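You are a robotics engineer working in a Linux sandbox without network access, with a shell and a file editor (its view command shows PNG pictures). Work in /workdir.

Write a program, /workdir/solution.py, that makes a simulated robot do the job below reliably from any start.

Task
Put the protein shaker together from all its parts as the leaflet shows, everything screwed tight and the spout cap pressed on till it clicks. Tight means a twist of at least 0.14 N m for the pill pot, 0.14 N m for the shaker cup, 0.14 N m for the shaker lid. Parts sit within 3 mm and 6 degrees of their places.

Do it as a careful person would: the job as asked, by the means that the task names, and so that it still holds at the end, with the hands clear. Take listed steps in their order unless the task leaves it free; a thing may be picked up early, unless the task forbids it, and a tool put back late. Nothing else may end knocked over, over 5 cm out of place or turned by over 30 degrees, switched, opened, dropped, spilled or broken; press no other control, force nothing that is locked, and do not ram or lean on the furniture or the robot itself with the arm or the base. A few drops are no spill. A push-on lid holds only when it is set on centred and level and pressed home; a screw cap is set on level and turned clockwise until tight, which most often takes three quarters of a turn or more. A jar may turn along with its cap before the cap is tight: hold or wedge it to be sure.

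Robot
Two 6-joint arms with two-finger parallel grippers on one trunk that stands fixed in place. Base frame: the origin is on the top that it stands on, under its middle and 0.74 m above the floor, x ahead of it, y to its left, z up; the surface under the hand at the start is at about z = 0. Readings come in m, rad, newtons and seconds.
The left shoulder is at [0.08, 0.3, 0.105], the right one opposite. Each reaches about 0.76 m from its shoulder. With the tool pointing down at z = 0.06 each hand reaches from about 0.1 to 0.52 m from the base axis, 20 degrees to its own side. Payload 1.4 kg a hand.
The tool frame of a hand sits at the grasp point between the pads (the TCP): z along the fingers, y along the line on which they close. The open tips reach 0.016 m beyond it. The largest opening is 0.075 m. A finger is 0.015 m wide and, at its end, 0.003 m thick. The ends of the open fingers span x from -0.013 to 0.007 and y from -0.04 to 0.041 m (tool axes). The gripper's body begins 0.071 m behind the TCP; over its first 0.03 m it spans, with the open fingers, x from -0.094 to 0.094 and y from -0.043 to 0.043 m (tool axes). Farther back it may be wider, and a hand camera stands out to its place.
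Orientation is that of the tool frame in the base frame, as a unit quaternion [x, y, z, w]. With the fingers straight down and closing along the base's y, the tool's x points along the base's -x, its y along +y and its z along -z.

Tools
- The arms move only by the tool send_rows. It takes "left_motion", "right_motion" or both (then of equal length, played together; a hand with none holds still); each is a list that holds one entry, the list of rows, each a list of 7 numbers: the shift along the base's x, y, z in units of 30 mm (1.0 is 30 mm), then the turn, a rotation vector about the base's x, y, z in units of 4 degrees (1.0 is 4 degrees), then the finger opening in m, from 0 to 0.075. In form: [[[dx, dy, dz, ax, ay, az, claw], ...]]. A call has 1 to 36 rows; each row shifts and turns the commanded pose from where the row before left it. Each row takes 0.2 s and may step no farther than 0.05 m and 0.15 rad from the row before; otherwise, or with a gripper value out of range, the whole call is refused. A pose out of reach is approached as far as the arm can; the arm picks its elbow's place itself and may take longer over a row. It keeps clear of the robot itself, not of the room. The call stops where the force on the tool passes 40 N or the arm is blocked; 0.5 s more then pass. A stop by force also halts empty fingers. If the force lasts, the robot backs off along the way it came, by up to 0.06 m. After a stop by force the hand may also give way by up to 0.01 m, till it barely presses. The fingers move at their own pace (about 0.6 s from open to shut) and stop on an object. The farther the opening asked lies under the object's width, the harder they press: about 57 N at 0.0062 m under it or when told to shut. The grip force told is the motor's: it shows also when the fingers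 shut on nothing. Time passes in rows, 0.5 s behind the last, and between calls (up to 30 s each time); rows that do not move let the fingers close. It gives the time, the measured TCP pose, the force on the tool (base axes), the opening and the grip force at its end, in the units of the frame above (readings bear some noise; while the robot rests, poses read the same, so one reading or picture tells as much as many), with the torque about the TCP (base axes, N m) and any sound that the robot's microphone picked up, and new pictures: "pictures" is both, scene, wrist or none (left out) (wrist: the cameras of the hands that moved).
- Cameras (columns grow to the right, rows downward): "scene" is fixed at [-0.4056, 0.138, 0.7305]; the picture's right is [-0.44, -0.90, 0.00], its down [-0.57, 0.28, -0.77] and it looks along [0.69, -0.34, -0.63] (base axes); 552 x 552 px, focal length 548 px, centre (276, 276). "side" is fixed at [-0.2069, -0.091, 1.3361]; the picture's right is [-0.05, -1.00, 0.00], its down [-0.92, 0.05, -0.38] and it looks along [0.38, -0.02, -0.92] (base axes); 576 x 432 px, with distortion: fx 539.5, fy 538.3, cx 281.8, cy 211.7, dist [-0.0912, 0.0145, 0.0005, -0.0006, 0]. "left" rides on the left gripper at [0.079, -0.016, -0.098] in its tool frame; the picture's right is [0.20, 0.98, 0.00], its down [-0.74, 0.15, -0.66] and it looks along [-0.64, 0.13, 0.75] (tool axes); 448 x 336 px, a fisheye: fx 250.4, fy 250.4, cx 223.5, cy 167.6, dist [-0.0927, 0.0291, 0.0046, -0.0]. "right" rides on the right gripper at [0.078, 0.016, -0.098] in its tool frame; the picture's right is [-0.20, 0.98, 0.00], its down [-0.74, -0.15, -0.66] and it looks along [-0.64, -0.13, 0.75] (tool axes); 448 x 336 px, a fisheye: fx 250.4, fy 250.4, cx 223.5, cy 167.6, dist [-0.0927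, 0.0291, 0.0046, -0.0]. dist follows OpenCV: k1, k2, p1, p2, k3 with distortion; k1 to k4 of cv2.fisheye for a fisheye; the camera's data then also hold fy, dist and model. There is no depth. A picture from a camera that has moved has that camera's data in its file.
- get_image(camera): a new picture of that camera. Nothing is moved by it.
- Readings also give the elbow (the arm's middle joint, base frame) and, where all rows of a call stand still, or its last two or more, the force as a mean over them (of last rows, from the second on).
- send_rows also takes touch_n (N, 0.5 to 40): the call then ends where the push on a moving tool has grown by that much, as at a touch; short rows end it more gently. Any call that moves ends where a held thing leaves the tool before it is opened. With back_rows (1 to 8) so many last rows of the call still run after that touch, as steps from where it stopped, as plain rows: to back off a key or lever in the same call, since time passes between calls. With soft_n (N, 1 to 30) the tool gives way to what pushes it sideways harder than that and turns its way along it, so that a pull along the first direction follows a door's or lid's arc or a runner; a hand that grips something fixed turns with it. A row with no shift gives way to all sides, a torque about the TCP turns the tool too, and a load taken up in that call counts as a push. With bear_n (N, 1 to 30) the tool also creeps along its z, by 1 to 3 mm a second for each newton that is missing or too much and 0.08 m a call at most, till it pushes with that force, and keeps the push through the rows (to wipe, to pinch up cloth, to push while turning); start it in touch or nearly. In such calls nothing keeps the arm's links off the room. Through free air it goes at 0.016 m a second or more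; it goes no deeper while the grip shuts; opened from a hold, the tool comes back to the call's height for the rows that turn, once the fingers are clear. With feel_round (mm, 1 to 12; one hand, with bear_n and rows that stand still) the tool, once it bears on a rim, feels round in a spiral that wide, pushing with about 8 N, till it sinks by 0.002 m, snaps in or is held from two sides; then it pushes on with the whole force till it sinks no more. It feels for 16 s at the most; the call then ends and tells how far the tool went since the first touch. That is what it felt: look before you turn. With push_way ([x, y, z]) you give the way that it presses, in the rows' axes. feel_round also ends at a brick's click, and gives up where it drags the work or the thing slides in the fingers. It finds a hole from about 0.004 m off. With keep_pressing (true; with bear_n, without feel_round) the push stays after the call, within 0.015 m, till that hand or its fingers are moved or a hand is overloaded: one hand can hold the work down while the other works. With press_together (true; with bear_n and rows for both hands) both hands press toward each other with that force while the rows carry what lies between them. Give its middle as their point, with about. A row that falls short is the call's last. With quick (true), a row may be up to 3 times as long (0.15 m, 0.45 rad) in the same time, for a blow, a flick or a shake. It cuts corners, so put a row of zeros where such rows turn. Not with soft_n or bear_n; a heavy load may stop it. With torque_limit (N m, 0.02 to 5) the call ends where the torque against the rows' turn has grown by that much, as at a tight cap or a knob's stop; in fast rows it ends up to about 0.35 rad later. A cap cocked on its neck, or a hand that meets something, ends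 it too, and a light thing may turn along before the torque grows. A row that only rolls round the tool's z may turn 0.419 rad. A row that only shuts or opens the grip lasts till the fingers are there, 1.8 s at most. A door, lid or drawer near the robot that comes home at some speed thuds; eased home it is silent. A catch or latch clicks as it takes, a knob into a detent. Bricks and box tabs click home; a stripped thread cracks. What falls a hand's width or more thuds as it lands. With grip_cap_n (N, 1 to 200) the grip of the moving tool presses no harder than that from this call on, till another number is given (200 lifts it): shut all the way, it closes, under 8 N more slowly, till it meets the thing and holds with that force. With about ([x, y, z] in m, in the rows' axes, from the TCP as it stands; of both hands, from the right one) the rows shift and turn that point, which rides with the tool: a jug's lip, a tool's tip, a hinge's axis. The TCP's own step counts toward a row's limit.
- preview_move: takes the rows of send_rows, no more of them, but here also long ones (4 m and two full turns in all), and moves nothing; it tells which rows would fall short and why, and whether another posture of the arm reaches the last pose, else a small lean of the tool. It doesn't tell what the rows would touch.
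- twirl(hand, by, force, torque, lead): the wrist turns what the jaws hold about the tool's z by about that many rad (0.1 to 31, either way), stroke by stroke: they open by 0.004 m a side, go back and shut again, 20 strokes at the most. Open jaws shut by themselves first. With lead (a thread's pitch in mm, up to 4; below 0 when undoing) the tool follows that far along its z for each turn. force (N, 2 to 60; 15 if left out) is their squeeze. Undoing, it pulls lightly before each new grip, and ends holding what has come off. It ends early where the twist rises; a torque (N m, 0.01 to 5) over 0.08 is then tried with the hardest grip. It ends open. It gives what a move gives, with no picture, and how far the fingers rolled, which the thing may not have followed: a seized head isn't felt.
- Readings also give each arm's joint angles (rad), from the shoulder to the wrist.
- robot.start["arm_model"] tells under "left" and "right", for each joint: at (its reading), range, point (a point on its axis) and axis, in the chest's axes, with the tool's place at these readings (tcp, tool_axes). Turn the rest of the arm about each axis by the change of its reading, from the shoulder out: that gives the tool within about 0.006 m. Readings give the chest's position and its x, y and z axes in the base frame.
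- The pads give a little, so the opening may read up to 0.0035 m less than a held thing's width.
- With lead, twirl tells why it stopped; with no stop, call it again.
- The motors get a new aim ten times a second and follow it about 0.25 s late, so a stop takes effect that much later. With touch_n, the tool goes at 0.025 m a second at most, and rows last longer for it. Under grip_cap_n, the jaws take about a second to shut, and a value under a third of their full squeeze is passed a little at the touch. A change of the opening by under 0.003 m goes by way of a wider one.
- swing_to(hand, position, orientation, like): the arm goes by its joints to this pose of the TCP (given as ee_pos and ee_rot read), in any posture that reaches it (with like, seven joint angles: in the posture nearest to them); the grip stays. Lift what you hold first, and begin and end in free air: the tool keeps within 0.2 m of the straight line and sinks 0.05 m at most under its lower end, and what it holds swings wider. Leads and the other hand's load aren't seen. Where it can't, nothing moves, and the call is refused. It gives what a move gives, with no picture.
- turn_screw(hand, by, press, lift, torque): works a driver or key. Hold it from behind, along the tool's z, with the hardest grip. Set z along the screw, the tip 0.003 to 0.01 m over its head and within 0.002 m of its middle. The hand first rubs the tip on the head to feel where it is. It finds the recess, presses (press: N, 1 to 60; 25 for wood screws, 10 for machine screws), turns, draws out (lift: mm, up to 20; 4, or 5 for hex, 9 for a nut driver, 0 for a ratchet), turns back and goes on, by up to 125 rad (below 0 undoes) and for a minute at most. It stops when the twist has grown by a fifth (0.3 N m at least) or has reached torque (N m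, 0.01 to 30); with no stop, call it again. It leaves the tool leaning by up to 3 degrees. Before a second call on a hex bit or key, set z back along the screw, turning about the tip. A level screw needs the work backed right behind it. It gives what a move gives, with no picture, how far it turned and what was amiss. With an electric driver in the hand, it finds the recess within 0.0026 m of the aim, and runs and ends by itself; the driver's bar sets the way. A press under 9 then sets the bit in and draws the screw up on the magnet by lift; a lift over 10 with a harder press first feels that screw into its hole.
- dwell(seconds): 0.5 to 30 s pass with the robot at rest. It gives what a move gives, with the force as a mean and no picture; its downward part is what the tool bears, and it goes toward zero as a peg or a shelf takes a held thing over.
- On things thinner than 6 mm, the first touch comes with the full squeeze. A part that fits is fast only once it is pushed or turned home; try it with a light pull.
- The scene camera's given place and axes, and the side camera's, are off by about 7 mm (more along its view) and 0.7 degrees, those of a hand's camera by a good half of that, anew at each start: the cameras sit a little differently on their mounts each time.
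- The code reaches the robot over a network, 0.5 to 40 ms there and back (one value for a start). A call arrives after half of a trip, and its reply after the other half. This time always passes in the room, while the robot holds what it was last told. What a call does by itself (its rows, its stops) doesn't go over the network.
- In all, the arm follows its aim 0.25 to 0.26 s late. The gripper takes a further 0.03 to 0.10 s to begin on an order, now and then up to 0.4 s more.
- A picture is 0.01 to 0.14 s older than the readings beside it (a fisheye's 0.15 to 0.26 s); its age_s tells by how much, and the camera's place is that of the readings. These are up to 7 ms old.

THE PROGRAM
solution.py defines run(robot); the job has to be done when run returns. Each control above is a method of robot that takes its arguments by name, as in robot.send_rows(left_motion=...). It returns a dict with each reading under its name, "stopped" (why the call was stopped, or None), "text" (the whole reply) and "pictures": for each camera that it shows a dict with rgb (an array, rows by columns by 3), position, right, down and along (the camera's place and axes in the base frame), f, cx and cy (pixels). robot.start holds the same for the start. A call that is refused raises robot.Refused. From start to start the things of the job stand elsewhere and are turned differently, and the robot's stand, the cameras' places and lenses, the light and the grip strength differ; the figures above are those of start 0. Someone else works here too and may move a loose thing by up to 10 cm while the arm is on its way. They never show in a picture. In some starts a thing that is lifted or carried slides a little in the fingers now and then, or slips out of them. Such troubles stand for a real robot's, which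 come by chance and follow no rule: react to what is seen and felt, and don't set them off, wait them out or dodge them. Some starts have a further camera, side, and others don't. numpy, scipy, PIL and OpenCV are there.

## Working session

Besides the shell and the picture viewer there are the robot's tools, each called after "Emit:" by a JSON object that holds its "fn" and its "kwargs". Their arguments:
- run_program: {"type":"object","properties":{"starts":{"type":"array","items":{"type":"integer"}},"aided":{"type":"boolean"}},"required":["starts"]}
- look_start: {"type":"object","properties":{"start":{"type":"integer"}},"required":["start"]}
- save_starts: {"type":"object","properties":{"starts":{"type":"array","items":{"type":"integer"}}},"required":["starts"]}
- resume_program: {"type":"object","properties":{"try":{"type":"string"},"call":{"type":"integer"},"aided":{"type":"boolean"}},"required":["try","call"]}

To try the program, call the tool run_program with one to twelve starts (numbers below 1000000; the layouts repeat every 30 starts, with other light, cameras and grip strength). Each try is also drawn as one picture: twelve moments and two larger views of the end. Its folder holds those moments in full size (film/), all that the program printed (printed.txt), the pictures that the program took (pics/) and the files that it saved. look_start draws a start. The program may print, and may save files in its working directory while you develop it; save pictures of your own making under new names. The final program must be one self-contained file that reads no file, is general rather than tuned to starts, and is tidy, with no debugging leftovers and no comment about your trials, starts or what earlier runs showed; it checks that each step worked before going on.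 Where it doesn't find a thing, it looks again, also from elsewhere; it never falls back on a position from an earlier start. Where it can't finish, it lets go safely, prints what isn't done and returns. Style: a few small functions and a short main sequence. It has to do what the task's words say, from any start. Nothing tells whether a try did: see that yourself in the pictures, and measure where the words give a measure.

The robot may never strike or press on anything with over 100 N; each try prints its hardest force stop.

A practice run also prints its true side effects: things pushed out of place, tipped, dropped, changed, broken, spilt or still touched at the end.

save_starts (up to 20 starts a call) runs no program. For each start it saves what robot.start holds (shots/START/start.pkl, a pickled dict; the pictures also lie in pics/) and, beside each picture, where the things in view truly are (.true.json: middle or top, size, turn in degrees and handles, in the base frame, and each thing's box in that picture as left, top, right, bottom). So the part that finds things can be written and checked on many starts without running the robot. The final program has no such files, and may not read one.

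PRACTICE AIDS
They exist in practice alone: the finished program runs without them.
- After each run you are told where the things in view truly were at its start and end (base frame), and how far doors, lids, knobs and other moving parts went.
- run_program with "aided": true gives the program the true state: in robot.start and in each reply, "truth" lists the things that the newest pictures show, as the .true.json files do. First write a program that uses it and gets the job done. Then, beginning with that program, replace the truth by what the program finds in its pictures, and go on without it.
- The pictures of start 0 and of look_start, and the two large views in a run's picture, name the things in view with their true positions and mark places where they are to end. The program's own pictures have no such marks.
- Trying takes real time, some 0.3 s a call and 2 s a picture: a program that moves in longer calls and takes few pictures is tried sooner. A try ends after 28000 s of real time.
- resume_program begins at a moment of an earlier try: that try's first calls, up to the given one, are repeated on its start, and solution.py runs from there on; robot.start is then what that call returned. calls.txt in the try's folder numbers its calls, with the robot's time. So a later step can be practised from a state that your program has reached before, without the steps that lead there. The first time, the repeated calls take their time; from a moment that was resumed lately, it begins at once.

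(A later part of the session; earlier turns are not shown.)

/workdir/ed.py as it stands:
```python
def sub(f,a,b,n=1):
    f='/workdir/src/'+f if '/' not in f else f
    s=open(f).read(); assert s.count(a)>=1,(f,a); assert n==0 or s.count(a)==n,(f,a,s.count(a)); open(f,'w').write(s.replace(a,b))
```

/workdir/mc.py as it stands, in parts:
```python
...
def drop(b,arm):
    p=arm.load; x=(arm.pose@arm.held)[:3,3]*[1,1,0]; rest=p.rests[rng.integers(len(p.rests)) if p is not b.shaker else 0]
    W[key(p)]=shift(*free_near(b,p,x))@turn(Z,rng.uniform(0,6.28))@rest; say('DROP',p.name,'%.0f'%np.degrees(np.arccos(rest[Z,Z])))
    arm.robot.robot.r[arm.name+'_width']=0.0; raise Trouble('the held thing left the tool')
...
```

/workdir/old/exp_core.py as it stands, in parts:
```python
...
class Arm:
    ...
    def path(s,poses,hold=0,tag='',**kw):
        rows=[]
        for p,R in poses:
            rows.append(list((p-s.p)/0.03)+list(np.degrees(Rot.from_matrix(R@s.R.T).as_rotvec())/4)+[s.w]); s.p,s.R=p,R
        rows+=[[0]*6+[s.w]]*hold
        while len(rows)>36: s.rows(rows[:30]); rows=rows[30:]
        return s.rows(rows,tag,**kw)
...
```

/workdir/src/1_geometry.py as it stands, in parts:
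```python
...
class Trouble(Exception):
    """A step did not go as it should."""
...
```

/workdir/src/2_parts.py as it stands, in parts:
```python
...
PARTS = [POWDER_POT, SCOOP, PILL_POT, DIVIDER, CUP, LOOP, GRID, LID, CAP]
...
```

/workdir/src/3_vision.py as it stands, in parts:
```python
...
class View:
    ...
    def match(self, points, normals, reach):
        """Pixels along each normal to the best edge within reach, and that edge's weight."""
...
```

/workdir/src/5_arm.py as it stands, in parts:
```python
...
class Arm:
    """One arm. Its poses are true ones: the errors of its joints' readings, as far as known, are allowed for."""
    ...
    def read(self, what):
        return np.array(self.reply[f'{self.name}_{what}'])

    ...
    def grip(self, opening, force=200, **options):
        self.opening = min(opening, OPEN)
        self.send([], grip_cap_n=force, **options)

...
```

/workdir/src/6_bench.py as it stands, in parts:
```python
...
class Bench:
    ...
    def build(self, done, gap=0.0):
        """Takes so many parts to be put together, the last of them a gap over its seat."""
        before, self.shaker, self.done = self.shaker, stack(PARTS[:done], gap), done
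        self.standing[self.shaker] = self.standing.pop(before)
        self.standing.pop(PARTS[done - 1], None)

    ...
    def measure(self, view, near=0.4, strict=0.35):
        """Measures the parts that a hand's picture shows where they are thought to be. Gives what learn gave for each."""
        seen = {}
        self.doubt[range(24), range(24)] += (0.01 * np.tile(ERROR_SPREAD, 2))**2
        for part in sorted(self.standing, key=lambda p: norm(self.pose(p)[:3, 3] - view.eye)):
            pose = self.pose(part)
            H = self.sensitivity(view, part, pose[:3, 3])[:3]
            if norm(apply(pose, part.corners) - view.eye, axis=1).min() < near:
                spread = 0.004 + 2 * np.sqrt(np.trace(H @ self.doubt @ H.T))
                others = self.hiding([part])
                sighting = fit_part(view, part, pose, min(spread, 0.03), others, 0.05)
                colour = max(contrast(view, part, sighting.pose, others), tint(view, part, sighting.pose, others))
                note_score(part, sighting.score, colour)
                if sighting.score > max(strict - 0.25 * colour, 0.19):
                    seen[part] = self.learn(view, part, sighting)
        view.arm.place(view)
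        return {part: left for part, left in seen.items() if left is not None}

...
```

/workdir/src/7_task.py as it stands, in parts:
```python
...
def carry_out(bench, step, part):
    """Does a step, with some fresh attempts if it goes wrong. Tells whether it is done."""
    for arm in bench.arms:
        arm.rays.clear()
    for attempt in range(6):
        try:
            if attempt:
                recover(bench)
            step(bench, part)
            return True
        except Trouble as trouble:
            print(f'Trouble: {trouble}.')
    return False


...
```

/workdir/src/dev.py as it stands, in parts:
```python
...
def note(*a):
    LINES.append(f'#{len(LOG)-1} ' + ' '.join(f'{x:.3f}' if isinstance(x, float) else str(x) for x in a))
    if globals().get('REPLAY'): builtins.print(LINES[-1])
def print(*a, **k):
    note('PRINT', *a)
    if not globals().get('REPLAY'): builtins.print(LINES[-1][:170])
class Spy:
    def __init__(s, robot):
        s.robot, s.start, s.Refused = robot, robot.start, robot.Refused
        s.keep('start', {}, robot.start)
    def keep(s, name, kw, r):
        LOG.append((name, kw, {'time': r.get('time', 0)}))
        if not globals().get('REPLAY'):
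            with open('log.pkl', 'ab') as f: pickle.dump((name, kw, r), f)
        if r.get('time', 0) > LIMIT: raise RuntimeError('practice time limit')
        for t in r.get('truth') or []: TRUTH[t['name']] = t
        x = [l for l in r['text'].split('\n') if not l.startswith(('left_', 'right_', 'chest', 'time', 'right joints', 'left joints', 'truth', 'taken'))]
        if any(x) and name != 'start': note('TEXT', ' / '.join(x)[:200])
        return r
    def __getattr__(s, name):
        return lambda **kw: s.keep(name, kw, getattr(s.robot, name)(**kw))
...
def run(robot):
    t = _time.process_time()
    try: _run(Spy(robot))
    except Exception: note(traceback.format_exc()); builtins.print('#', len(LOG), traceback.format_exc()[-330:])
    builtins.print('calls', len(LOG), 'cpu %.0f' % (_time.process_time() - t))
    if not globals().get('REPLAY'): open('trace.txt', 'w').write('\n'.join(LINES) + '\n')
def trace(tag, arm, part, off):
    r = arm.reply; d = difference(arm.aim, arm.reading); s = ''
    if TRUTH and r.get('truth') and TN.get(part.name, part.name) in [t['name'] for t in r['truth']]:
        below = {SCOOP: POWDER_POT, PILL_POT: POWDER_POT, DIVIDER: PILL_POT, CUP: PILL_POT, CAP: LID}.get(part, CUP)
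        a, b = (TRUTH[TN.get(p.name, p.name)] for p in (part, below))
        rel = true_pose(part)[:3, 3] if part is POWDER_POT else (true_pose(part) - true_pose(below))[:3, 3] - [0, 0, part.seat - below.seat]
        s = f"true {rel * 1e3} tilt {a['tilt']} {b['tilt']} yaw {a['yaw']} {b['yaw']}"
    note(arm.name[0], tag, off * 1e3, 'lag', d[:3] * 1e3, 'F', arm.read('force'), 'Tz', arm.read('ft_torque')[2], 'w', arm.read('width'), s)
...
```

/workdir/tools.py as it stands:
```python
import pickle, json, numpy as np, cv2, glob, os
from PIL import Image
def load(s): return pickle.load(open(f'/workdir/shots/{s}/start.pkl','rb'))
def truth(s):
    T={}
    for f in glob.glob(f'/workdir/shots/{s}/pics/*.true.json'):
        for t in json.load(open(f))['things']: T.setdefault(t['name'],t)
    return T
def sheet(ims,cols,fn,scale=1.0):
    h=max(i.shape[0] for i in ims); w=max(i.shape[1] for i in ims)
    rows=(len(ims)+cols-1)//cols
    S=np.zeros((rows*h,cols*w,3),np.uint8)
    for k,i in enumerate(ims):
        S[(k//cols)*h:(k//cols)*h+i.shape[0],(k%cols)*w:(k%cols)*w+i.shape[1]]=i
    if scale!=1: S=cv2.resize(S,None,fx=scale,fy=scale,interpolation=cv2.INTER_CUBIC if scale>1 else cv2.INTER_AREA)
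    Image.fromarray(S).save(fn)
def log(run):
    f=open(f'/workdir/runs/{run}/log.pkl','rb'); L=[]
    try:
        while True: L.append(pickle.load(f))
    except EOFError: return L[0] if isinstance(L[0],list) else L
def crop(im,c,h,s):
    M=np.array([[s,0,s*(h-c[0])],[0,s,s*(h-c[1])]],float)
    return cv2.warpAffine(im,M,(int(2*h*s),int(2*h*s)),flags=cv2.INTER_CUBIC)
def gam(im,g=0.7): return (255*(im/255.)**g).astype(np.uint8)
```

```bash
cd /workdir && export OMP_NUM_THREADS=1; python3 stops.py 038_start58 038_start59 038_start52; ls runs | grep -E '^03[0-7]' | tr '\n' ' '; cat /tmp/sight.out
```

```text
038_start58 124 would meet the robot's body 0.008 m and 0.035 rad q [1.3, -0.31, 2.3, 1.2, -0.04, 0.63] tcp [  66. -158.   74.] head 38 tilt 4 w 0.054
     own post 31 [  96. -186.  126.] r 0.012 gap 45
     trunk 12 [123. -75. 242.] r 0.04 gap 42
     upper 29 0 gap 49
038_start58 140 would meet the robot's body 0.008 m and 0.017 rad q [1.19, -0.45, 2.38, 1.26, -0.04, 1.29] tcp [  63. -160.   75.] head -6 tilt 4 w 0.054
     own post 31 [  64. -200.  128.] r 0.012 gap 26
     trunk 22 [ -22. -128.  195.] r 0.018000000000000002 gap 41
     upper 31 0 gap 33
038_start59 452 would meet the robot's body 0.014 m and 0.07 rad q [2.3, -0.29, 2.6, 1.07, 1.02, -1.19] tcp [ 102. -102.  118.] head -150 tilt 59 w 0.075
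     own post 42 [  50. -188.   67.] r 0.009000000000000001 gap 41
     trunk 31 [ 38. -83. 148.] r 0.012 gap 14
     upper 15 0 gap 51
038_start52 294 would meet the other arm 0.012 m and 0.035 rad q [-1.29, 0.39, 1.09, 1.45, -0.83, -1.39] tcp [260. -56. 215.] head 9 tilt 48 w 0.067
      (np.int64(34), np.int64(22)) [260. -21. 205.] [312. -41. 190.] gap 32
030_start1 030_start2 030_start5 030_start6 030_start7 030_start8 031_start7 032_start7 033_start7 034_start7 035_start7 036_start10 036_start11 036_start13 036_start14 036_start15 036_start5 036_start6 036_start7 037_start16 037_start18 037_start19 037_start22 037_start23 037_start25 037_start27 037_start28 
```

```bash
cd /workdir && export OMP_NUM_THREADS=1; cat > tight.py <<'EOF'
# python3 tight.py RUNPREFIX : the last strokes of each tightening, torque readings at the stops, true turn
from tools import *
import glob,sys,re
for d in sorted(sum([glob.glob(f'runs/{p}*') for p in sys.argv[1:]],[])):
    L=log(d[5:]); tr=[l for l in open(d+'/trace.txt').read().split('\n')]
    cur=None; out={}
    for l in tr:
        if '== tighten' in l: cur=l.split('tighten ')[1].split(' t ')[0]
        m=re.match(r'#(\d+) (.) stroke (-?\d+) of (\d+).*yaw (\S+) (\S+)',l)
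        if m:
            k=int(m[1]); r=L[k-1][2]; a={'l':'left','r':'right'}[m[2]]; o={'r':'left','l':'right'}[m[2]]
            out.setdefault(cur,[]).append((int(m[3]),int(m[4]),float(m[5])-float(m[6]),r[a+'_ft_torque'][2],r[o+'_ft_torque'][2],bool(r['stopped'])))
    for n,v in out.items():
        y=np.degrees(np.unwrap(np.radians([x[2] for x in v]))); dy=np.r_[0,-np.diff(y)]
        print(d[9:],n.ljust(8),'tot',v[-1][0]+v[-1][1],' | '.join(f"{x[0]}/{t:.0f}{'S' if x[5] else ''} T{x[3]:+.2f} H{x[4]:+.2f}" for x,t in list(zip(v,dy))[-4:]))
EOF
python3 tight.py 038; grep -l -i crack runs/03[6-8]*/trace.txt; cat /tmp/sight.out
```

```text
start46 pill pot tot 553 60/56 T+0.01 H+0.00 | 60/58 T+0.16 H-0.17 | 12/10S T+0.00 H+0.05 | 1/-1S T-0.08 H-0.03
start46 cup      tot 541 69/70 T+0.10 H-0.01 | 53/54S T-0.02 H-0.01 | 1/-2S T-0.08 H+0.03 | 1/-0S T-0.11 H+0.09
start46 lid      tot 551 60/60 T+0.02 H+0.03 | 60/58 T+0.18 H-0.15 | 10/9S T-0.13 H+0.10 | 1/-0S T-0.19 H+0.11
start48 pill pot tot 536 39/39 T+0.11 H-0.06 | 26/26S T-0.08 H+0.04 | 0/-1S T-0.01 H-0.02 | 1/1S T-0.05 H-0.03
start48 cup      tot 540 59/59 T+0.07 H-0.02 | 59/59 T+0.27 H-0.19 | 8/7S T-0.03 H+0.03 | 0/-0S T-0.12 H+0.08
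start48 lid      tot 539 59/60 T+0.07 H-0.03 | 59/58 T+0.24 H-0.23 | 4/4S T-0.14 H+0.19 | 1/-2S T-0.24 H+0.26
start49 pill pot tot 545 39/39 T+0.10 H-0.04 | 30/28S T-0.08 H+0.06 | 4/-0S T-0.11 H+0.08 | 0/-0S T-0.02 H+0.00
start49 cup      tot 539 69/69 T+0.08 H-0.01 | 55/54S T-0.04 H+0.01 | 1/1S T-0.03 H-0.01 | 0/-1S T-0.03 H+0.05
start49 lid      tot 545 70/70 T+0.08 H+0.00 | 54/51S T-0.18 H+0.12 | 1/1S T-0.15 H+0.07 | 2/-0S T-0.07 H+0.09
start52 pill pot tot 544 49/49 T+0.09 H+0.01 | 47/46S T-0.06 H+0.07 | 1/-1S T-0.13 H+0.15 | 3/-0S T-0.22 H+0.19
start52 cup      tot 540 79/79 T+0.05 H-0.04 | 65/63S T+0.01 H+0.01 | 1/-0S T-0.07 H+0.08 | 1/-0S T-0.17 H+0.11
start52 lid      tot 546 79/79 T+0.11 H-0.01 | 64/61S T-0.19 H+0.13 | 3/-0S T-0.21 H+0.11 | 3/-0S T-0.26 H+0.13
start54 pill pot tot 549 59/55 T+0.07 H-0.03 | 59/58 T+0.20 H-0.14 | 15/13S T-0.12 H+0.17 | 2/-2S T-0.06 H+0.02
start54 cup      tot 542 80/80 T+0.05 H-0.03 | 62/61S T-0.04 H+0.04 | 0/-1S T-0.09 H+0.15 | 1/1S T-0.08 H+0.07
start54 lid      tot 548 80/79 T+0.03 H-0.06 | 65/62S T-0.13 H+0.11 | 2/-0S T-0.18 H+0.10 | 3/-0S T-0.12 H+0.10
start56 pill pot tot 545 60/59 T+0.08 H-0.05 | 59/58 T+0.26 H-0.16 | 9/8S T-0.11 H+0.15 | 1/-0S T-0.13 H+0.08
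start56 cup      tot 542 59/59 T+0.11 H-0.06 | 58/58 T+0.25 H-0.14 | 10/10S T-0.03 H+0.07 | 1/-1S T-0.07 H+0.06
start56 lid      tot 549 89/88 T+0.04 H+0.01 | 89/88 T+0.17 H-0.08 | 12/9S T-0.05 H+0.07 | 2/-2S T-0.22 H+0.24
start58 pill pot tot 542 59/59 T+0.05 H-0.02 | 59/58 T+0.25 H-0.21 | 7/7S T-0.06 H+0.11 | 1/-1S T-0.11 H+0.03
start58 cup      tot 544 49/48 T+0.05 H-0.07 | 47/47S T+0.02 H+0.03 | 1/-2S T-0.08 H+0.04 | 2/1S T-0.11 H+0.14
start58 lid      tot 547 80/79 T+0.09 H-0.01 | 66/62S T-0.09 H+0.05 | 1/-0S T-0.11 H+0.06 | 2/-0S T-0.09 H+0.07
start59 pill pot tot 552 40/40 T+0.09 H-0.03 | 26/23S T-0.19 H+0.11 | 4/-0S T-0.06 H+0.04 | 1/1S T-0.06 H+0.03
start59 cup      tot 548 40/40 T+0.09 H-0.05 | 29/27S T-0.09 H+0.11 | 1/1S T-0.01 H+0.00 | 0/-0S T-0.05 H-0.03
start59 lid      tot 548 50/49 T+0.03 H+0.01 | 45/43S T-0.14 H+0.16 | 1/-1S T-0.13 H+0.14 | 3/1S T-0.12 H+0.08
038_start56 82 808
```

```bash
cd /workdir && pkill -f sight.py; pkill xargs; cat src/2_parts.py src/4_finding.py; cat build.sh mc.sh; sed -n 1,200p mc.py
```

```text
# ---------------------------------------------------------------- the parts, in the leaflet's order

ROUND = np.arange(-180, 180, 15) * DEG


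class Grip:
    """Where the ends of the pads go on a part, in mm (aside is to the hand's left), and the headings that the hand may have."""

    def __init__(self, z, width, x=0, sides=ROUND, aside=0):
        self.z, self.width, self.x, self.sides, self.aside = z * MM, width * MM, x * MM, sides, aside * MM
        self.gape = min(self.width + 0.018, OPEN)

    def poses(self, tilt, sides=None):
        """Poses of the tool in the part's frame. The hand's camera is under the fingers if the tilt is above 0."""
        sides = self.sides if sides is None else sides
        return shift(self.x, 0, self.z) @ turn(Z, sides) @ turn(Y, np.pi - tilt) @ shift(-0.002, self.aside, -0.012)


class Part:
    """A part standing upright. Sizes are given in mm and angles in degrees.

    seat: height of its foot in the finished shaker. grip, tilts: how it is held to be put there.
    waist, spares: other grips, just for moving it. falls: how far it may lie tipped over.
    coloured: the height from which it has its colour. From its leans it falls back on its foot."""

    def __init__(self, name, colour, shape, seat, grip, tilts, waist=None, falls=(), coloured=0, spares=()):
        self.name, self.colour, self.shape, self.seat, self.coloured = name, colour, shape, seat * MM, coloured * MM
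        self.grip, self.tilts, self.waist, self.spares = grip, np.array(tilts) * DEG, waist or grip, spares
        self.corners, _ = shape.lines(np.array([0, 0, 1.0]), 0.004)
        self.radius = max([shape.tubes[0, 1]] + [high[X] for _, _, high in shape.boxes])
        self.reach, self.height = norm(self.corners[:, :2], axis=1).max(), self.corners[:, Z].max()
        self.round = not shape.boxes and not shape.tubes[:, 4].any()
        self.middle = np.array([0, 0, (self.coloured + self.height) / 2])
        self.leans = np.array([0, 0.5, 1]) * max(np.arctan2(2 * self.radius, self.height) - 15 * DEG, 0)
        self.rests = [self.resting(turn(Y, angle * DEG)) for angle in (0, *falls)]

    def resting(self, attitude):
        """The pose in which the part touches the table with its middle over the origin."""
        x, y, _ = apply(attitude, self.middle)
        return shift(-x, -y, -apply(attitude, self.corners)[:, Z].min()) @ attitude


POWDER_POT = Part('powder pot', 'black', solid([(23.1, 28.8, 0, 39.6), (23.1, 24.3, 39.6, 49), (0, 23.1, 0, 3.3)]),
                  0, Grip(22, 58), (0, 15, 30), falls=(90, 180))
SCOOP = Part('scoop', 'blue', solid([(15.7, 17.9, 0, 20.5), (0, 15.7, 0, 1.5)], [(0, 15.3, 17.3, 5.9, 20.5, 42.3)]),
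             4, Grip(42, 12, 12.1, np.array([np.pi])), (0, -12, 8), Grip(11, 36), (90, -90, -148))
PILL_POT = Part('pill pot', 'orange', solid([(25.2, 29, 0, 9.5), (0, 29, 9.5, 12.3), (22.9, 29, 12.3, 28.1), (22.9, 24.4, 28.1, 37.7)]),
                40, Grip(18, 58), (0, 15, 30), Grip(14, 58), (90, 180))
DIVIDER = Part('divider', 'white', solid([(0, 6, 0, 24.2)], [(a, 6, 21.8, 1.2, 0, 13.3) for a in (0, 120, 240)]),
               53, Grip(20.5, 12), (0, 15), falls=(-90, -113))
CUP = Part('cup', 'teal', solid([(23.2, 28.8, 0, 144.5), (23.2, 24.6, 144.5, 162.3), (20.3, 23.2, 151, 154.2)]),
           68.5, Grip(117, 58), (20, 30, 40, 50, 63, 76), falls=(90,))
LOOP = Part('carry loop', 'red', solid([(25.8, 29.6, 0, 7.4), (10.6, 14.6, 0, 7.4, 41.4)]),
            213.4, Grip(8.3, 58, sides=ROUND[np.abs(np.sin(ROUND)) < 0.6]), (30, 38, 45), Grip(7, 29, 41.4, ROUND[9:16]),
            spares=[Grip(7, 5.5, 0, ROUND[side * np.sin(ROUND) > -0.6], side * 27.7) for side in (-1, 1)])
GRID = Part('mixing grid', 'yellow', solid([(19.1, 22.2, 0, 4.6), (0, 5.7, 0, 19.5)]),
            223.2, Grip(14.3, 11.5), (30, 38, 45), Grip(4, 44), (138, 180))
LID = Part('lid', 'black', solid([(25.2, 28.9, 0, 10), (8.8, 28.9, 10, 14), (8.8, 10.5, 14, 31.8)]),
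           222, Grip(24, 22), (34, 40, 47), Grip(8, 58), (90, 136, 180))
CAP = Part('spout cap', 'orange', solid([(11.3, 14.9, 0, 16.5), (0, 14.9, 16.5, 19.5)]), 238.5, Grip(13.3, 30), (34, 40, 47), Grip(10, 30), (90, 180))
PARTS = [POWDER_POT, SCOOP, PILL_POT, DIVIDER, CUP, LOOP, GRID, LID, CAP]


def stack(parts, gap=0.0):
    """The first parts put together, the last a gap over its seat, as one round part that is held by its top vessel."""
    feet = {part: part.seat + gap * (part is parts[-1]) for part in parts if part is not SCOOP}
    tubes = np.vstack([part.shape.tubes + [0, 0, z, z, 0] for part, z in feet.items()])
    top = [part for part in parts if part in (POWDER_POT, PILL_POT, CUP)][-1]
    return Part('shaker', top.colour, Shape(tubes[tubes[:, 4] == 0]), 0, Grip((top.seat + top.grip.z) / MM, 58),
                top.tilts / DEG, falls=(90, 180), coloured=top.seat / MM)

# ---------------------------------------------------------------- finding things anywhere on the table

CELL = 0.004
MAP_X, MAP_Y = np.arange(-0.1, 0.85, CELL), np.arange(-0.75, 0.75, CELL)
MAP = grid(MAP_X, MAP_Y, [0.0]).reshape(len(MAP_X), len(MAP_Y), 3)


def on_map(values, points):
    cells = np.clip(np.round((points - MAP[0, 0])[..., :2] / CELL).astype(int), 0, np.subtract(values.shape, 1))
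    return values[cells[..., X], cells[..., Y]]


def seen_from_above(view, colour, height):
    """A map of where a level plane is seen in a colour."""
    return view.at(view.colours[colour] * view.free, view.project(MAP + [0, 0, height]))


def contrast(view, part, pose, others=()):
    """How much more of the part's colour there is within its outline than round it."""
    middle, reach = np.array([0, 0, part.height / 2]), np.hypot(part.reach, part.height / 2) + 0.006
    eye = apply(inv(pose), view.eye)
    axes, across = np.linalg.svd((middle - eye)[None])[2], np.linspace(-reach, reach, 40)
    plane = middle + grid([0.0], across, across) @ axes
    behind = eye + (plane - eye) * (1 + reach / norm(middle - eye))
    inside = part.shape.hides(behind, eye, 0).reshape(40, 40)
    around = cv2.dilate(inside.astype(np.uint8), np.ones((7, 7))).astype(bool) & ~inside
    points = apply(pose, eye + (plane - eye) * (1 - 0.5 * reach / norm(middle - eye)))
    shown = unhidden(view, points, others).reshape(40, 40)
    if (inside & shown).sum() < 0.4 * inside.sum() or not (around & shown).any():
        return 0.0
    colour = view.at(view.colours[part.colour], view.project(points)).reshape(40, 40)
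    return (colour[inside & shown].mean() - colour[around & shown].mean()) * ((inside & shown).sum() / inside.sum())**0.5


def tint(view, part, pose, others):
    """How much of a part's outline, as far as it is in sight, has the part's colour beside it."""
    points, _ = outline(view, part.shape, pose, others)
    colour = cv2.dilate(view.colours[part.colour], np.ones((4, 4)))
    return view.at(colour, view.project(points)).mean() if len(points) else 0.0


def explained(view, shape, pose, others):
    """How much of the picture's edges a shape accounts for; lines that fall together count once."""
    points, normals = outline(view, shape, pose, others)
    if len(points) < 12:
        return -np.inf
    uv = view.project(points)
    e = view.edge(uv[:, None] + np.array([-0.7, 0, 0.7])[:, None] * normals[:, None], normals[:, None]).max(1)
    return ((e / (e + 6 * view.noise) - 0.25) / np.exp(-cdist(uv, uv, 'sqeuclidean') / 8).sum(1)).sum()


def spun(part, pose, angle):
    """A pose of a part, turned about the vertical through its middle."""
    middle = apply(pose, part.middle)
    return shift(*middle) @ turn(Z, angle) @ shift(*-middle) @ pose


def fit_part(view, part, pose, spread, others, lean):
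    """Finds a part within about spread of a pose, whichever way it is turned."""
    def support(T):
        points, normals = outline(view, part.shape, T, others)
        return view.support(points, normals, near).max() if len(points) > 12 else 0

    if part.round and abs(pose[Z, Z]) > 0.95 or not unhidden(view, apply(pose, part.corners), ()).any():
        return fit(view, part.shape, pose, spread, others, lean)
    near = grid(*[np.linspace(-1, 1, 11) * min(spread, 0.02)] * 2, [0.0])
    seen = fit(view, part.shape, max(spun(part, pose, ROUND), key=support), spread, others, lean)
    best = max(spun(part, seen.pose, np.arange(0, 360, 6) * DEG), key=lambda T: explained(view, part.shape, T, others))
    return seen if np.allclose(best, seen.pose) else fit(view, part.shape, best, 0.004, others, lean / 2)


def blobs(view, part, rest, wanted):
    """The middles of the patches of a part's colour and about its size, the likeliest first."""
    corners = apply(rest, part.corners[part.corners[:, Z] >= part.coloured])
    size, bottom, top = np.ptp(corners[:, :2], axis=0).max(), corners[:, Z].min(), corners[:, Z].max()
    low = min((top - bottom) / 2, 0.025)
    colour = np.minimum(*(seen_from_above(view, part.colour, z) for z in (bottom + low, max(bottom + low, top - 0.05))))
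    patches = cv2.morphologyEx((colour > 0.4).astype(np.uint8), cv2.MORPH_CLOSE, np.ones((3, 3)))
    _, _, boxes, middles = cv2.connectedComponentsWithStats(patches)
    found, green = [], cv2.blur(seen_from_above(view, 'green', 0), (round(size / CELL) + 12,) * 2)
    for box, (j, i) in zip(boxes[1:], np.round(middles[1:]).astype(int)):
        slant = norm((MAP[i, j] - view.eye)[:2]) / view.eye[Z]
        misfit = abs(np.log(CELL * box[2:4].max() / (size + slant * low)))
        if misfit < 0.8 and wanted(MAP[i, j]):
            found.append((misfit - 2 * green[i, j], i, j))
    return [MAP[i, j] for _, i, j in sorted(found)]


def likeness(view, part, pose, spread, others):
    """How well a picture shows a part resting at about a pose, and the pose that it would then have."""
    seen = fit_part(view, part, pose, spread, others, 0.03)
    if not seen.score:
        return 0.0, pose
    pose = spun(part, pose, heading(seen.pose) - heading(pose))
    found, expected = (apply(T, np.array([0, 0, seen.height])) - view.eye for T in (seen.pose, pose))
    stretch = expected[Z] / found[Z]
    like = seen.score * contrast(view, part, seen.pose, others) * np.exp(-((stretch - 1) / 0.12)**2)
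    return max(like, 0), shift(*stretch * found - expected) @ pose


def candidates(view, part, rest, others, wanted):
    """Where a picture shows something like a part, at places that are wanted: (likeness, pose) for each."""
    spread = 0.012 + 0.12 * part.height + (part.reach - part.radius) / 2
    return [likeness(view, part, shift(*blob) @ rest, spread, others) for blob in blobs(view, part, rest, wanted)[:4]]


def leaflet_support(view, poses):
    """How well a picture shows a leaflet at each pose: paper within its outline, none round it, table before it."""
    def sample(colour, up, along):
        up, along = grid(up, along).T
        points = np.c_[0.13 * up * np.where(up < 0, 2, 1), 0.21 * along, 0.265 * np.maximum(up, 0)]
        return view.at(colour * view.free, view.project(apply(poses, points))).mean(1)

    wide, high = np.linspace(-0.9, 0.9, 7), np.linspace(0.1, 0.9, 5)
    paper, green = (cv2.blur(view.colours[name], (5, 5)) for name in ('paper', 'green'))
    facing = apply(inv(poses), view.eye[None])[:, 0] @ [-0.265, 0, 0.13] > 0
    return facing * (sample(paper, high, wide) + sample(paper - green, [0.04], wide)
                     + sample(green - paper, [-0.05], wide) + sample(paper, [0.95], wide) - sample(paper, [1.06], wide)
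                     + sample(paper, high, [-0.94, 0.94]) - sample(paper, high, [-1.07, 1.07]))


class Surroundings:
    """The leaflets, walls round the table but at its front, and low clutter wherever it has not been seen bare.

    The leaflet's pose is at the middle of its lower edge, with x pointing into it. A second one is taken to stand
    in line with it, from where the table to its right is no longer seen."""

    def __init__(self, views):
        self.leaflet, self.bare = np.eye(4), np.zeros(MAP.shape[:2], np.uint8)
        self.place_leaflet(views, np.arange(0.2, 0.7, 0.02), np.arange(-0.4, 0.6, 0.02), np.arange(-30, 121, 5))
        self.review(views)
        self.table = np.any([seen_from_above(view, 'green', 0) > 0.5 for view in views if not view.fisheye], 0)
        self.mark_bare(False)

    def place_leaflet(self, views, *ranges):
        x, y, angle = grid(*ranges).T
        poses = self.leaflet @ shift(x, y) @ turn(Z, angle * DEG)
        self.leaflet = poses[np.argmax(sum(leaflet_support(view, poses) for view in views))]

    def review(self, views):
        self.place_leaflet(views, *[np.linspace(-0.04, 0.04, 17)] * 2, np.arange(-6, 7))

    def mark_bare(self, cells):
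        self.bare |= cells
        self.clear = CELL * cv2.distanceTransform(np.pad(self.bare[1:-1, 1:-1], 1), cv2.DIST_L2, 5)
        table = cv2.morphologyEx(self.table | self.bare, cv2.MORPH_OPEN, np.ones((15, 15))) > 0
        free = np.vstack([MAP[table][:, :2], grid([-0.2, 0.3], [-0.42, 0.42])])
        self.walls = ConvexHull(np.vstack([free, free - 0.3 * self.leaflet[:2, X]])).equations
        line = grid([0.05], np.arange(-0.27, -0.52, -0.01), [0.0])
        shown = on_map(cv2.morphologyEx(self.table | self.bare, cv2.MORPH_CLOSE, np.ones((13, 13))), apply(self.leaflet, line))
        self.second = line[np.argmin(np.r_[shown[:-1], 0]), Y] + 0.02
        self.boards = Shape(boxes=[(turn(Y, np.arctan2(0.13, 0.265)), np.array([0, low, 0]), np.array([0.01, high, 0.295]))
                                   for low, high in ((-0.21, 0.21), (-1, self.second))])

    def beside(self, y):
        """How far a place along the leaflets' line is from both."""
        return np.minimum(np.abs(y) - 0.21, y - self.second)

    def in_front(self, point):
        x, y, _ = apply(inv(self.leaflet), point)
        return x < (0.19 if self.beside(y) > 0 else 0.01) and min(norm(point[:2] - [0.06, y]) for y in (-0.3, 0.3)) < 0.8

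    def distance(self, points):
        x, y, z = np.moveaxis(apply(inv(self.leaflet), points), -1, 0)
        board = np.maximum.reduce([(0.13 * z - 0.265 * x) / 0.295, z - 0.265, self.beside(y)])
        clutter = np.hypot(on_map(self.clear, points), np.maximum(z - 0.03, 0))
        walls = -(points[..., :2] @ self.walls[:, :2].T + self.walls[:, 2]).max(-1)
        return np.minimum.reduce([board - 0.01, 0.19 - x, walls - 0.03, points[..., X] + 0.2, clutter])
#!/bin/bash
# ./build.sh extra files -> solution.py
cd /workdir; cat src/[1-7]_*.py "$@" > solution.py; python3 -m py_compile solution.py
#!/bin/bash
cd /workdir; export OMP_NUM_THREADS=1 OPENBLAS_NUM_THREADS=1; printf '%s\n' "$@" | xargs -P2 -n2 python3 mc.py 2>&1
# Monte-Carlo dry run from real survey states: python3 mc.py STATE:SEED ... (seed 0 = as surveyed; FAULT=p injects troubles)
import sys, time, os, pickle
from tools import *
REPLAY=True; FAULT=float(os.environ.get('FAULT',0)); V=os.environ.get('V')
exec(compile(open('solution.py').read(),'solution.py','exec'))
_p=builtins.print; OUT=[]
def say(*a): OUT.append(' '.join(map(str,a)))
class Fake:
    Refused=ValueError
    def __init__(s,r): s.r={**r,'text':'','stopped':None}; s.start=s.r; s.n=0
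    def send_rows(s,**kw):
        r=dict(s.r); r['text']=''; s.n+=1
        for h in ('left','right'):
            sd=1 if h=='left' else -1; base=shift(0.06,0.3*sd,0.1053)
            for row in kw.get(h+'_motion',[[]])[0]:
                assert np.linalg.norm(row[:3])*.03<.05 and np.linalg.norm(row[3:6])*np.radians(4)<.15,row
                if row[6]>0: r[h+'_width']=row[6]
                T=s.T[h]; T=frame(T[:3,3]+np.array(row[:3])*.03,Rotation.from_rotvec(np.radians(4)*np.array(row[3:6])).as_matrix()@T[:3,:3])
                q=angles(T,base)
                if not ((q>LOWEST)&(q<HIGHEST)).all(): r['text']='out of reach'; say('OUT OF REACH',h,np.round(q,2).tolist()); break
                s.T[h]=T; r[h+'_joint angles']=[-sd*q[0],q[1],0,q[2],q[3],-sd*q[4]+np.pi/2,-sd*q[5]]
        s.r=r; return r
    def get_image(s,camera): return {'pictures':{camera:None}}
key=lambda p:p.name
def make(s,robot):
    global B; B=s
    s.robot,s.state,s.doubt=robot,ST['state'].copy(),ST['doubt'].copy(); s.arms=[]
    for k,n in enumerate(('left','right')):
        global find_mount; find_mount=lambda *a:(ST['mounts'][k],1); robot.start['pictures']={n:None}
        s.arms.append(Arm(robot,n,s.state[12*k:12*k+12])); s.arms[-1].rest=ST['rests'][k]
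    robot.robot.T={a.name:a.reading for a in s.arms}
    s.shaker,s.done,s.turned=stack(PARTS[:1]),1,0.0; s.standing,s.traces,s.lifted,s.fixed={}, {}, None, []
    S=s.surroundings=Surroundings.__new__(Surroundings); un=lambda a:np.unpackbits(a)[:MAP[...,0].size].reshape(MAP.shape[:2])
    S.leaflet,S.bare,S.table=ST['leaflet'],un(ST['bare']),un(ST['table'])>0; S.mark_bare(False)
    parts=[s.shaker]+PARTS[1:]; W.clear()
    for p in parts: W[key(p)]=shift(*s.state[s.slot(p)])@ST['standing'][p.name]
    if SEED:
        s.state[:24]=np.tile(ERRORS,2)+rng.normal(size=24)*np.tile(ERROR_SPREAD,2)
        for _ in range(3000):
            P=np.array([W[key(p)][:3,3] for p in parts])[rng.permutation(8+1)]+rng.normal(size=(9,3))*[.012,.012,0]
            R=np.array([p.reach for p in parts]); D=cdist(P,P)+np.eye(9)-R-R[:,None]
            if D.min()>0.012 and (S.distance(P+[0,0,.02])>R+0.005).all() and (cdist(P[:,:2],[[.06,.3],[.06,-.3],[-.01,0]]).min(1)>R+0.055).all():
                for p,x in zip(parts,P): W[key(p)]=shift(*x)@turn(Z,rng.uniform(0,6.28))
                break
        else: say('(unshuffled)')
    for p in parts: s.note(p,W[key(p)],0.003)
Bench.__init__=make; W={}
def survey(b,_):
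    for a in b.arms: park(b,a)
STEPS[0]=(survey,None)
def measure(s,v,near=0,strict=0):
    return {p:rng.normal(size=3)*[3e-4,3e-4,0] for p in s.standing if norm((s.pose(p)-W[key(p)])[:2,3])<0.015 and abs(s.pose(p)[Z,Z]-W[key(p)][Z,Z])<0.3}
Bench.measure=measure; Bench.map_table=lambda s,v:None
class FV:
    def __init__(s,a): s.arm=a; s.eye=(a.pose@a.mount)[:3,3]
Arm.view=lambda s,fresh=True:FV(s); Arm.blot=Arm.place=lambda s,v:None
def identify(b,parts,views,fallen=False):
    for p in parts: b.note(p,W[key(p)],0.003)
def recognise(b,p): inspect(b,p,apply(b.pose(p),p.middle)); b.note(p,W[key(p)],0.003)
def look_on_shaker(b,p): inspect(b,b.shaker,seat_of(b,p)+[0,0,b.shaker.height-p.seat]); return False
def off_seat(bench,part,pose,seat,views):
    return pose[:3,3]-seat,np.eye(3)*(4e-6 if part is CUP and rng.random()<.5 else 1e-8)
_dip=dip
def dip(b,*a):
    s=_dip(b,*a); return None if rng.random()<3*FAULT else s
def sight_load(b,arm,trust=0):
    if trust: arm.held=arm.held@nudge(rng.normal(size=6)*[.001,0,.001,.01,.01,.02],np.zeros(3))
    elif rng.random()<FAULT/8: drop(b,arm)
def drop(b,arm):
    p=arm.load; x=(arm.pose@arm.held)[:3,3]*[1,1,0]; rest=p.rests[rng.integers(len(p.rests)) if p is not b.shaker else 0]
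    W[key(p)]=shift(*free_near(b,p,x))@turn(Z,rng.uniform(0,6.28))@rest; say('DROP',p.name,'%.0f'%np.degrees(np.arccos(rest[Z,Z])))
    arm.robot.robot.r[arm.name+'_width']=0.0; raise Trouble('the held thing left the tool')
def free_near(b,p,x):
    for k in range(200):
        y=x+rng.normal(size=3)*[.04,.04,0]*(1+k/50)
        if all(norm((W[key(o)][:2,3]-y[:2]))>o.reach+max(p.reach,p.height/2)+.005 for o in [b.shaker]+PARTS[b.done:] if o is not p) and b.surroundings.distance(y+[0,0,.02])>p.reach and cdist([y[:2]],[[.06,.3],[.06,-.3],[-.01,0]]).min()>p.reach+.055: break
    return y
_look=look_at
def look_at(b,arm,p):
    if rng.random()<FAULT and b.other(arm).opening: W[key(p)]=frame(free_near(b,p,W[key(p)][:3,3]),W[key(p)][:3,:3]); say('MOVED',p.name)
    return _look(b,arm,p)
def close_on(arm,part,grip,force=0,wider=0): arm.robot.robot.r[arm.name+'_width']=grip.width; arm.grip(0)
press_home=lambda arm,*a:setattr(arm,'snapped',True)
trace=note_look=lambda *a:None
def wind(bench,arm,part,twist):
    arm.follow(angles(shift(*seat_of(bench,part))@HOLDS[part][1].poses(twist.tilt,np.linspace(*twist.stroke,30)),arm.base)); bench.turned=9
_pick=pick
def pick(b,p,c): N[0]+=1; say(f'{p.name[:5]} {c.arm.name[0]}{c.tilt/DEG:.0f} {c.room*1e3:.0f}'); N[1]=min(N[1],c.room); return _pick(b,p,c)
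_sd=set_down
def set_down(b,a,place):
    p=a.load; say('TO',(place[:2,3]*1e3).round()); _sd(b,a,place); W[key(p)]=shift(*rng.normal(size=2)*.002)@b.pose(p)
    if place[Z,Z]<0.5: W[key(p)]=min((shift(*apply(place,p.middle)[:2])@turn(Z,a)@r for r in p.rests for a in ROUND),key=lambda T:norm(T[:3,Z]-place[:3,Z]))
    b.note(p,W[key(p)],0.003)
def note(*a):
    if a[0]=='twist': say(f'<{a[1][0]} {a[2]:.0f} t{a[3][1]:.0f} s{a[3][2]-a[3][3]:.0f}>'); N[1]=min(N[1],a[2]/1e3)
    elif a[0]=='ROUTE' or V and a[0] not in ('watch','relocate','=='): say(*a)
def print(*a): say('!',*a)
exec(open('dbg2.py').read())
for arg in sys.argv[1:]:
    name,SEED=arg.split(':'); SEED=int(SEED); ST=pickle.load(open(glob.glob(f'states/*start{name}.pkl')[-1],'rb')); rng=np.random.default_rng([SEED,int(name)])
    OUT.clear(); LOG.clear(); N=[0,1]; t=time.process_time(); F=Fake(ST['reply'])
    try: _run(Spy(F))
    except Exception: say('! CRASH',traceback.format_exc()[-500:])
    ok='put together' in OUT[-1]; odd=[o for o in OUT if o.startswith(('!','ROUTE','OUT','DROP','MOVED','(')) and 'put together' not in o]
    _p(arg,'ok' if ok else 'FAIL','picks',N[0],'room %.0f'%(N[1]*1e3),'cpu %.0f'%(time.process_time()-t),'; '.join(OUT if V else [o.replace('! Trouble: ','!').replace(' is not where it was','?').replace('the held thing left the tool','').replace('does not go on','stuck').replace('the ','')[:90] for o in odd][:22]),flush=True)
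```

```bash
cd /workdir; grep -H -E 'PRINT Trouble.*(held thing|slipped)|SLID' runs/03[0-8]*/trace.txt | cut -c1-150 | sed 's/runs.//; s/trace.txt://' | head -60; cat dbg2.py | head -30
```

```text
030_start1/#995 SLID [0.4 2.6 0.5] [-2.   0.2  0.6] lean 1.0 score 0.64
030_start8/#473 SLID [1.1 2.3 0.5] [ 2.9 -1.2 -1.2] lean 0.3 score 0.56
036_start10/#132 SLID [ 4.   2.1 -2.8] [-3.7 -1.8 -6.5] lean 2.3 score 0.45
036_start10/#331 SLID [-2.1 -0.4 -3.3] [-1.2 -0.1  0.8] lean 0.4 score 0.29
036_start11/#47 SLID [0.2 2.2 1.2] [ 0.1 -0.2  0.4] lean 0.0 score 0.34
036_start13/#387 SLID [ 0.9 -0.3  2.9] [-2.8  0.3  0.8] lean 1.0 score 0.59
036_start6/#292 SLID [-2.5 -0.2 -4.1] [ 2.7  0.3 -1.6] lean 1.3 score 0.52
036_start7/#775 SLID [-2.1  0.8  1.7] [2.4 4.8 0.7] lean 0.7 score 0.67
037_start22/#485 SLID [1.7 2.3 6.4] [-3.  -3.6  2.1] lean 0.4 score 0.55
037_start22/#487 SLID [-3.1 -0.5 -6. ] [ 3.1  0.4 -1.6] lean 1.3 score 0.64
038_start46/#856 SLID [0.5 0.7 3.4] [-1.4 -1.8  0.6] lean 0.8 score 0.63
038_start48/#498 SLID [ 1.7 -3.1  0.9] [-0.1 -0.2 -0.6] lean 2.6 score 0.45
038_start52/#85 PRINT Trouble: stopped in row 5 (right hand): the held thing left the tool; the commanded pose is now the measured one.
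038_start58/#873 SLID [0.4 0.  3. ] [-7.  -1.1  0.9] lean 2.1 score 0.48
038_start59/#403 SLID [-10.2  -4.2 -19.2] [ 9.8  4.2 -6.2] lean 0.8 score 0.45
exec(open('whylib.py').read())
_nr=note_route
def note_route(f,way):
    if f.at_ends[1].min()<-0.004 or way is None:
        import inspect as I
        say('ROUTE','/'.join(x.function for x in I.stack()[2:5]),f.arm.name[0],f.margin,'none' if way is None else '',(f.at_ends.min(1)*1e3).round(),f.at_ends.argmin(1))
```

```bash
cd /workdir && cp -r src old/src_c10 && cat ed.py && python3 - <<'EOF'
from ed import sub
sub('6_bench.py',"if sighting.score > max(strict - 0.25 * colour, 0.19):","if sighting.score > max(strict - 0.25 * colour, 0.19) and norm(sighting.ray) > 0.09:")
sub('7_task.py',"for attempt in range(6):\n        try:","for attempt in range(10):\n        try:")
sub('7_task.py',"        except Trouble as trouble:\n            print(f'Trouble: {trouble}.')","        except Exception as trouble:\n            print(f'Trouble: {trouble}.')")
sub('dev.py',"raise RuntimeError('practice time limit')","raise Limit('practice time limit')")
sub('dev.py',"class Spy:","class Limit(BaseException): pass\nclass Spy:")
sub('dev.py',"    except Exception: note(traceback.format_exc())","    except (Exception, Limit): note(traceback.format_exc())")
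sub('dev.py',"    note('PRINT', *a)\n","    e = __import__('sys').exc_info()[1]\n    if e and not isinstance(e, Trouble): note('BUG', traceback.format_exc()); a = ('BUG', *a)\n    note('PRINT', *a)\n")
EOF
cat > src/drop.py <<'EOF'

# forced drops, to practise the recovery
LIMIT = 3000
DROPS = []
_run2 = _run
def _run(robot):
    seed = int(robot.start['pictures']['scene']['rgb'].astype(np.int64).sum())
    global CHANCE; CHANCE = np.random.default_rng(seed)
    DROPS.extend(PARTS[k] for k in CHANCE.permutation(np.arange(1, 9))[:2])
    note('DROPS', [p.name for p in DROPS])
    _run2(robot)
_follow = Arm.follow
def follow(arm, path, pace=1.0, push=0.0, **options):
    if arm.load in DROPS and options.get('rest') == 2:
        DROPS.remove(arm.load)
        _follow(arm, path[:max(2, int(len(path) * CHANCE.uniform(0, 0.7)))], pace, rest=0)
        name, arm.load, load = arm.load.name, None, arm.load
        print('FORCED DROP', name, (arm.pose @ arm.held)[:3, 3] * 1e3)
        arm.grip(arm.read('width') + 0.012); arm.grip(0)
        arm.load, arm.aim, arm.target = load, arm.reading, arm.pose
        raise Trouble('the held thing left the tool')
    _follow(arm, path, pace, push, **options)
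Arm.follow = follow
EOF
./build.sh src/dev.py && timeout 300 ./mc.sh 46:0 58:1
```

```text
def sub(f,a,b,n=1):
    f='/workdir/src/'+f if '/' not in f else f
    s=open(f).read(); assert s.count(a)>=1,(f,a); assert n==0 or s.count(a)==n,(f,a,s.count(a)); open(f,'w').write(s.replace(a,b))
46:0 ok picks 9 room 2 cpu 34 
58:1 ok picks 11 room 5 cpu 35 
```

```bash
cd /workdir
./build.sh src/dev.py src/drop.py
```

```text
(no output)
```

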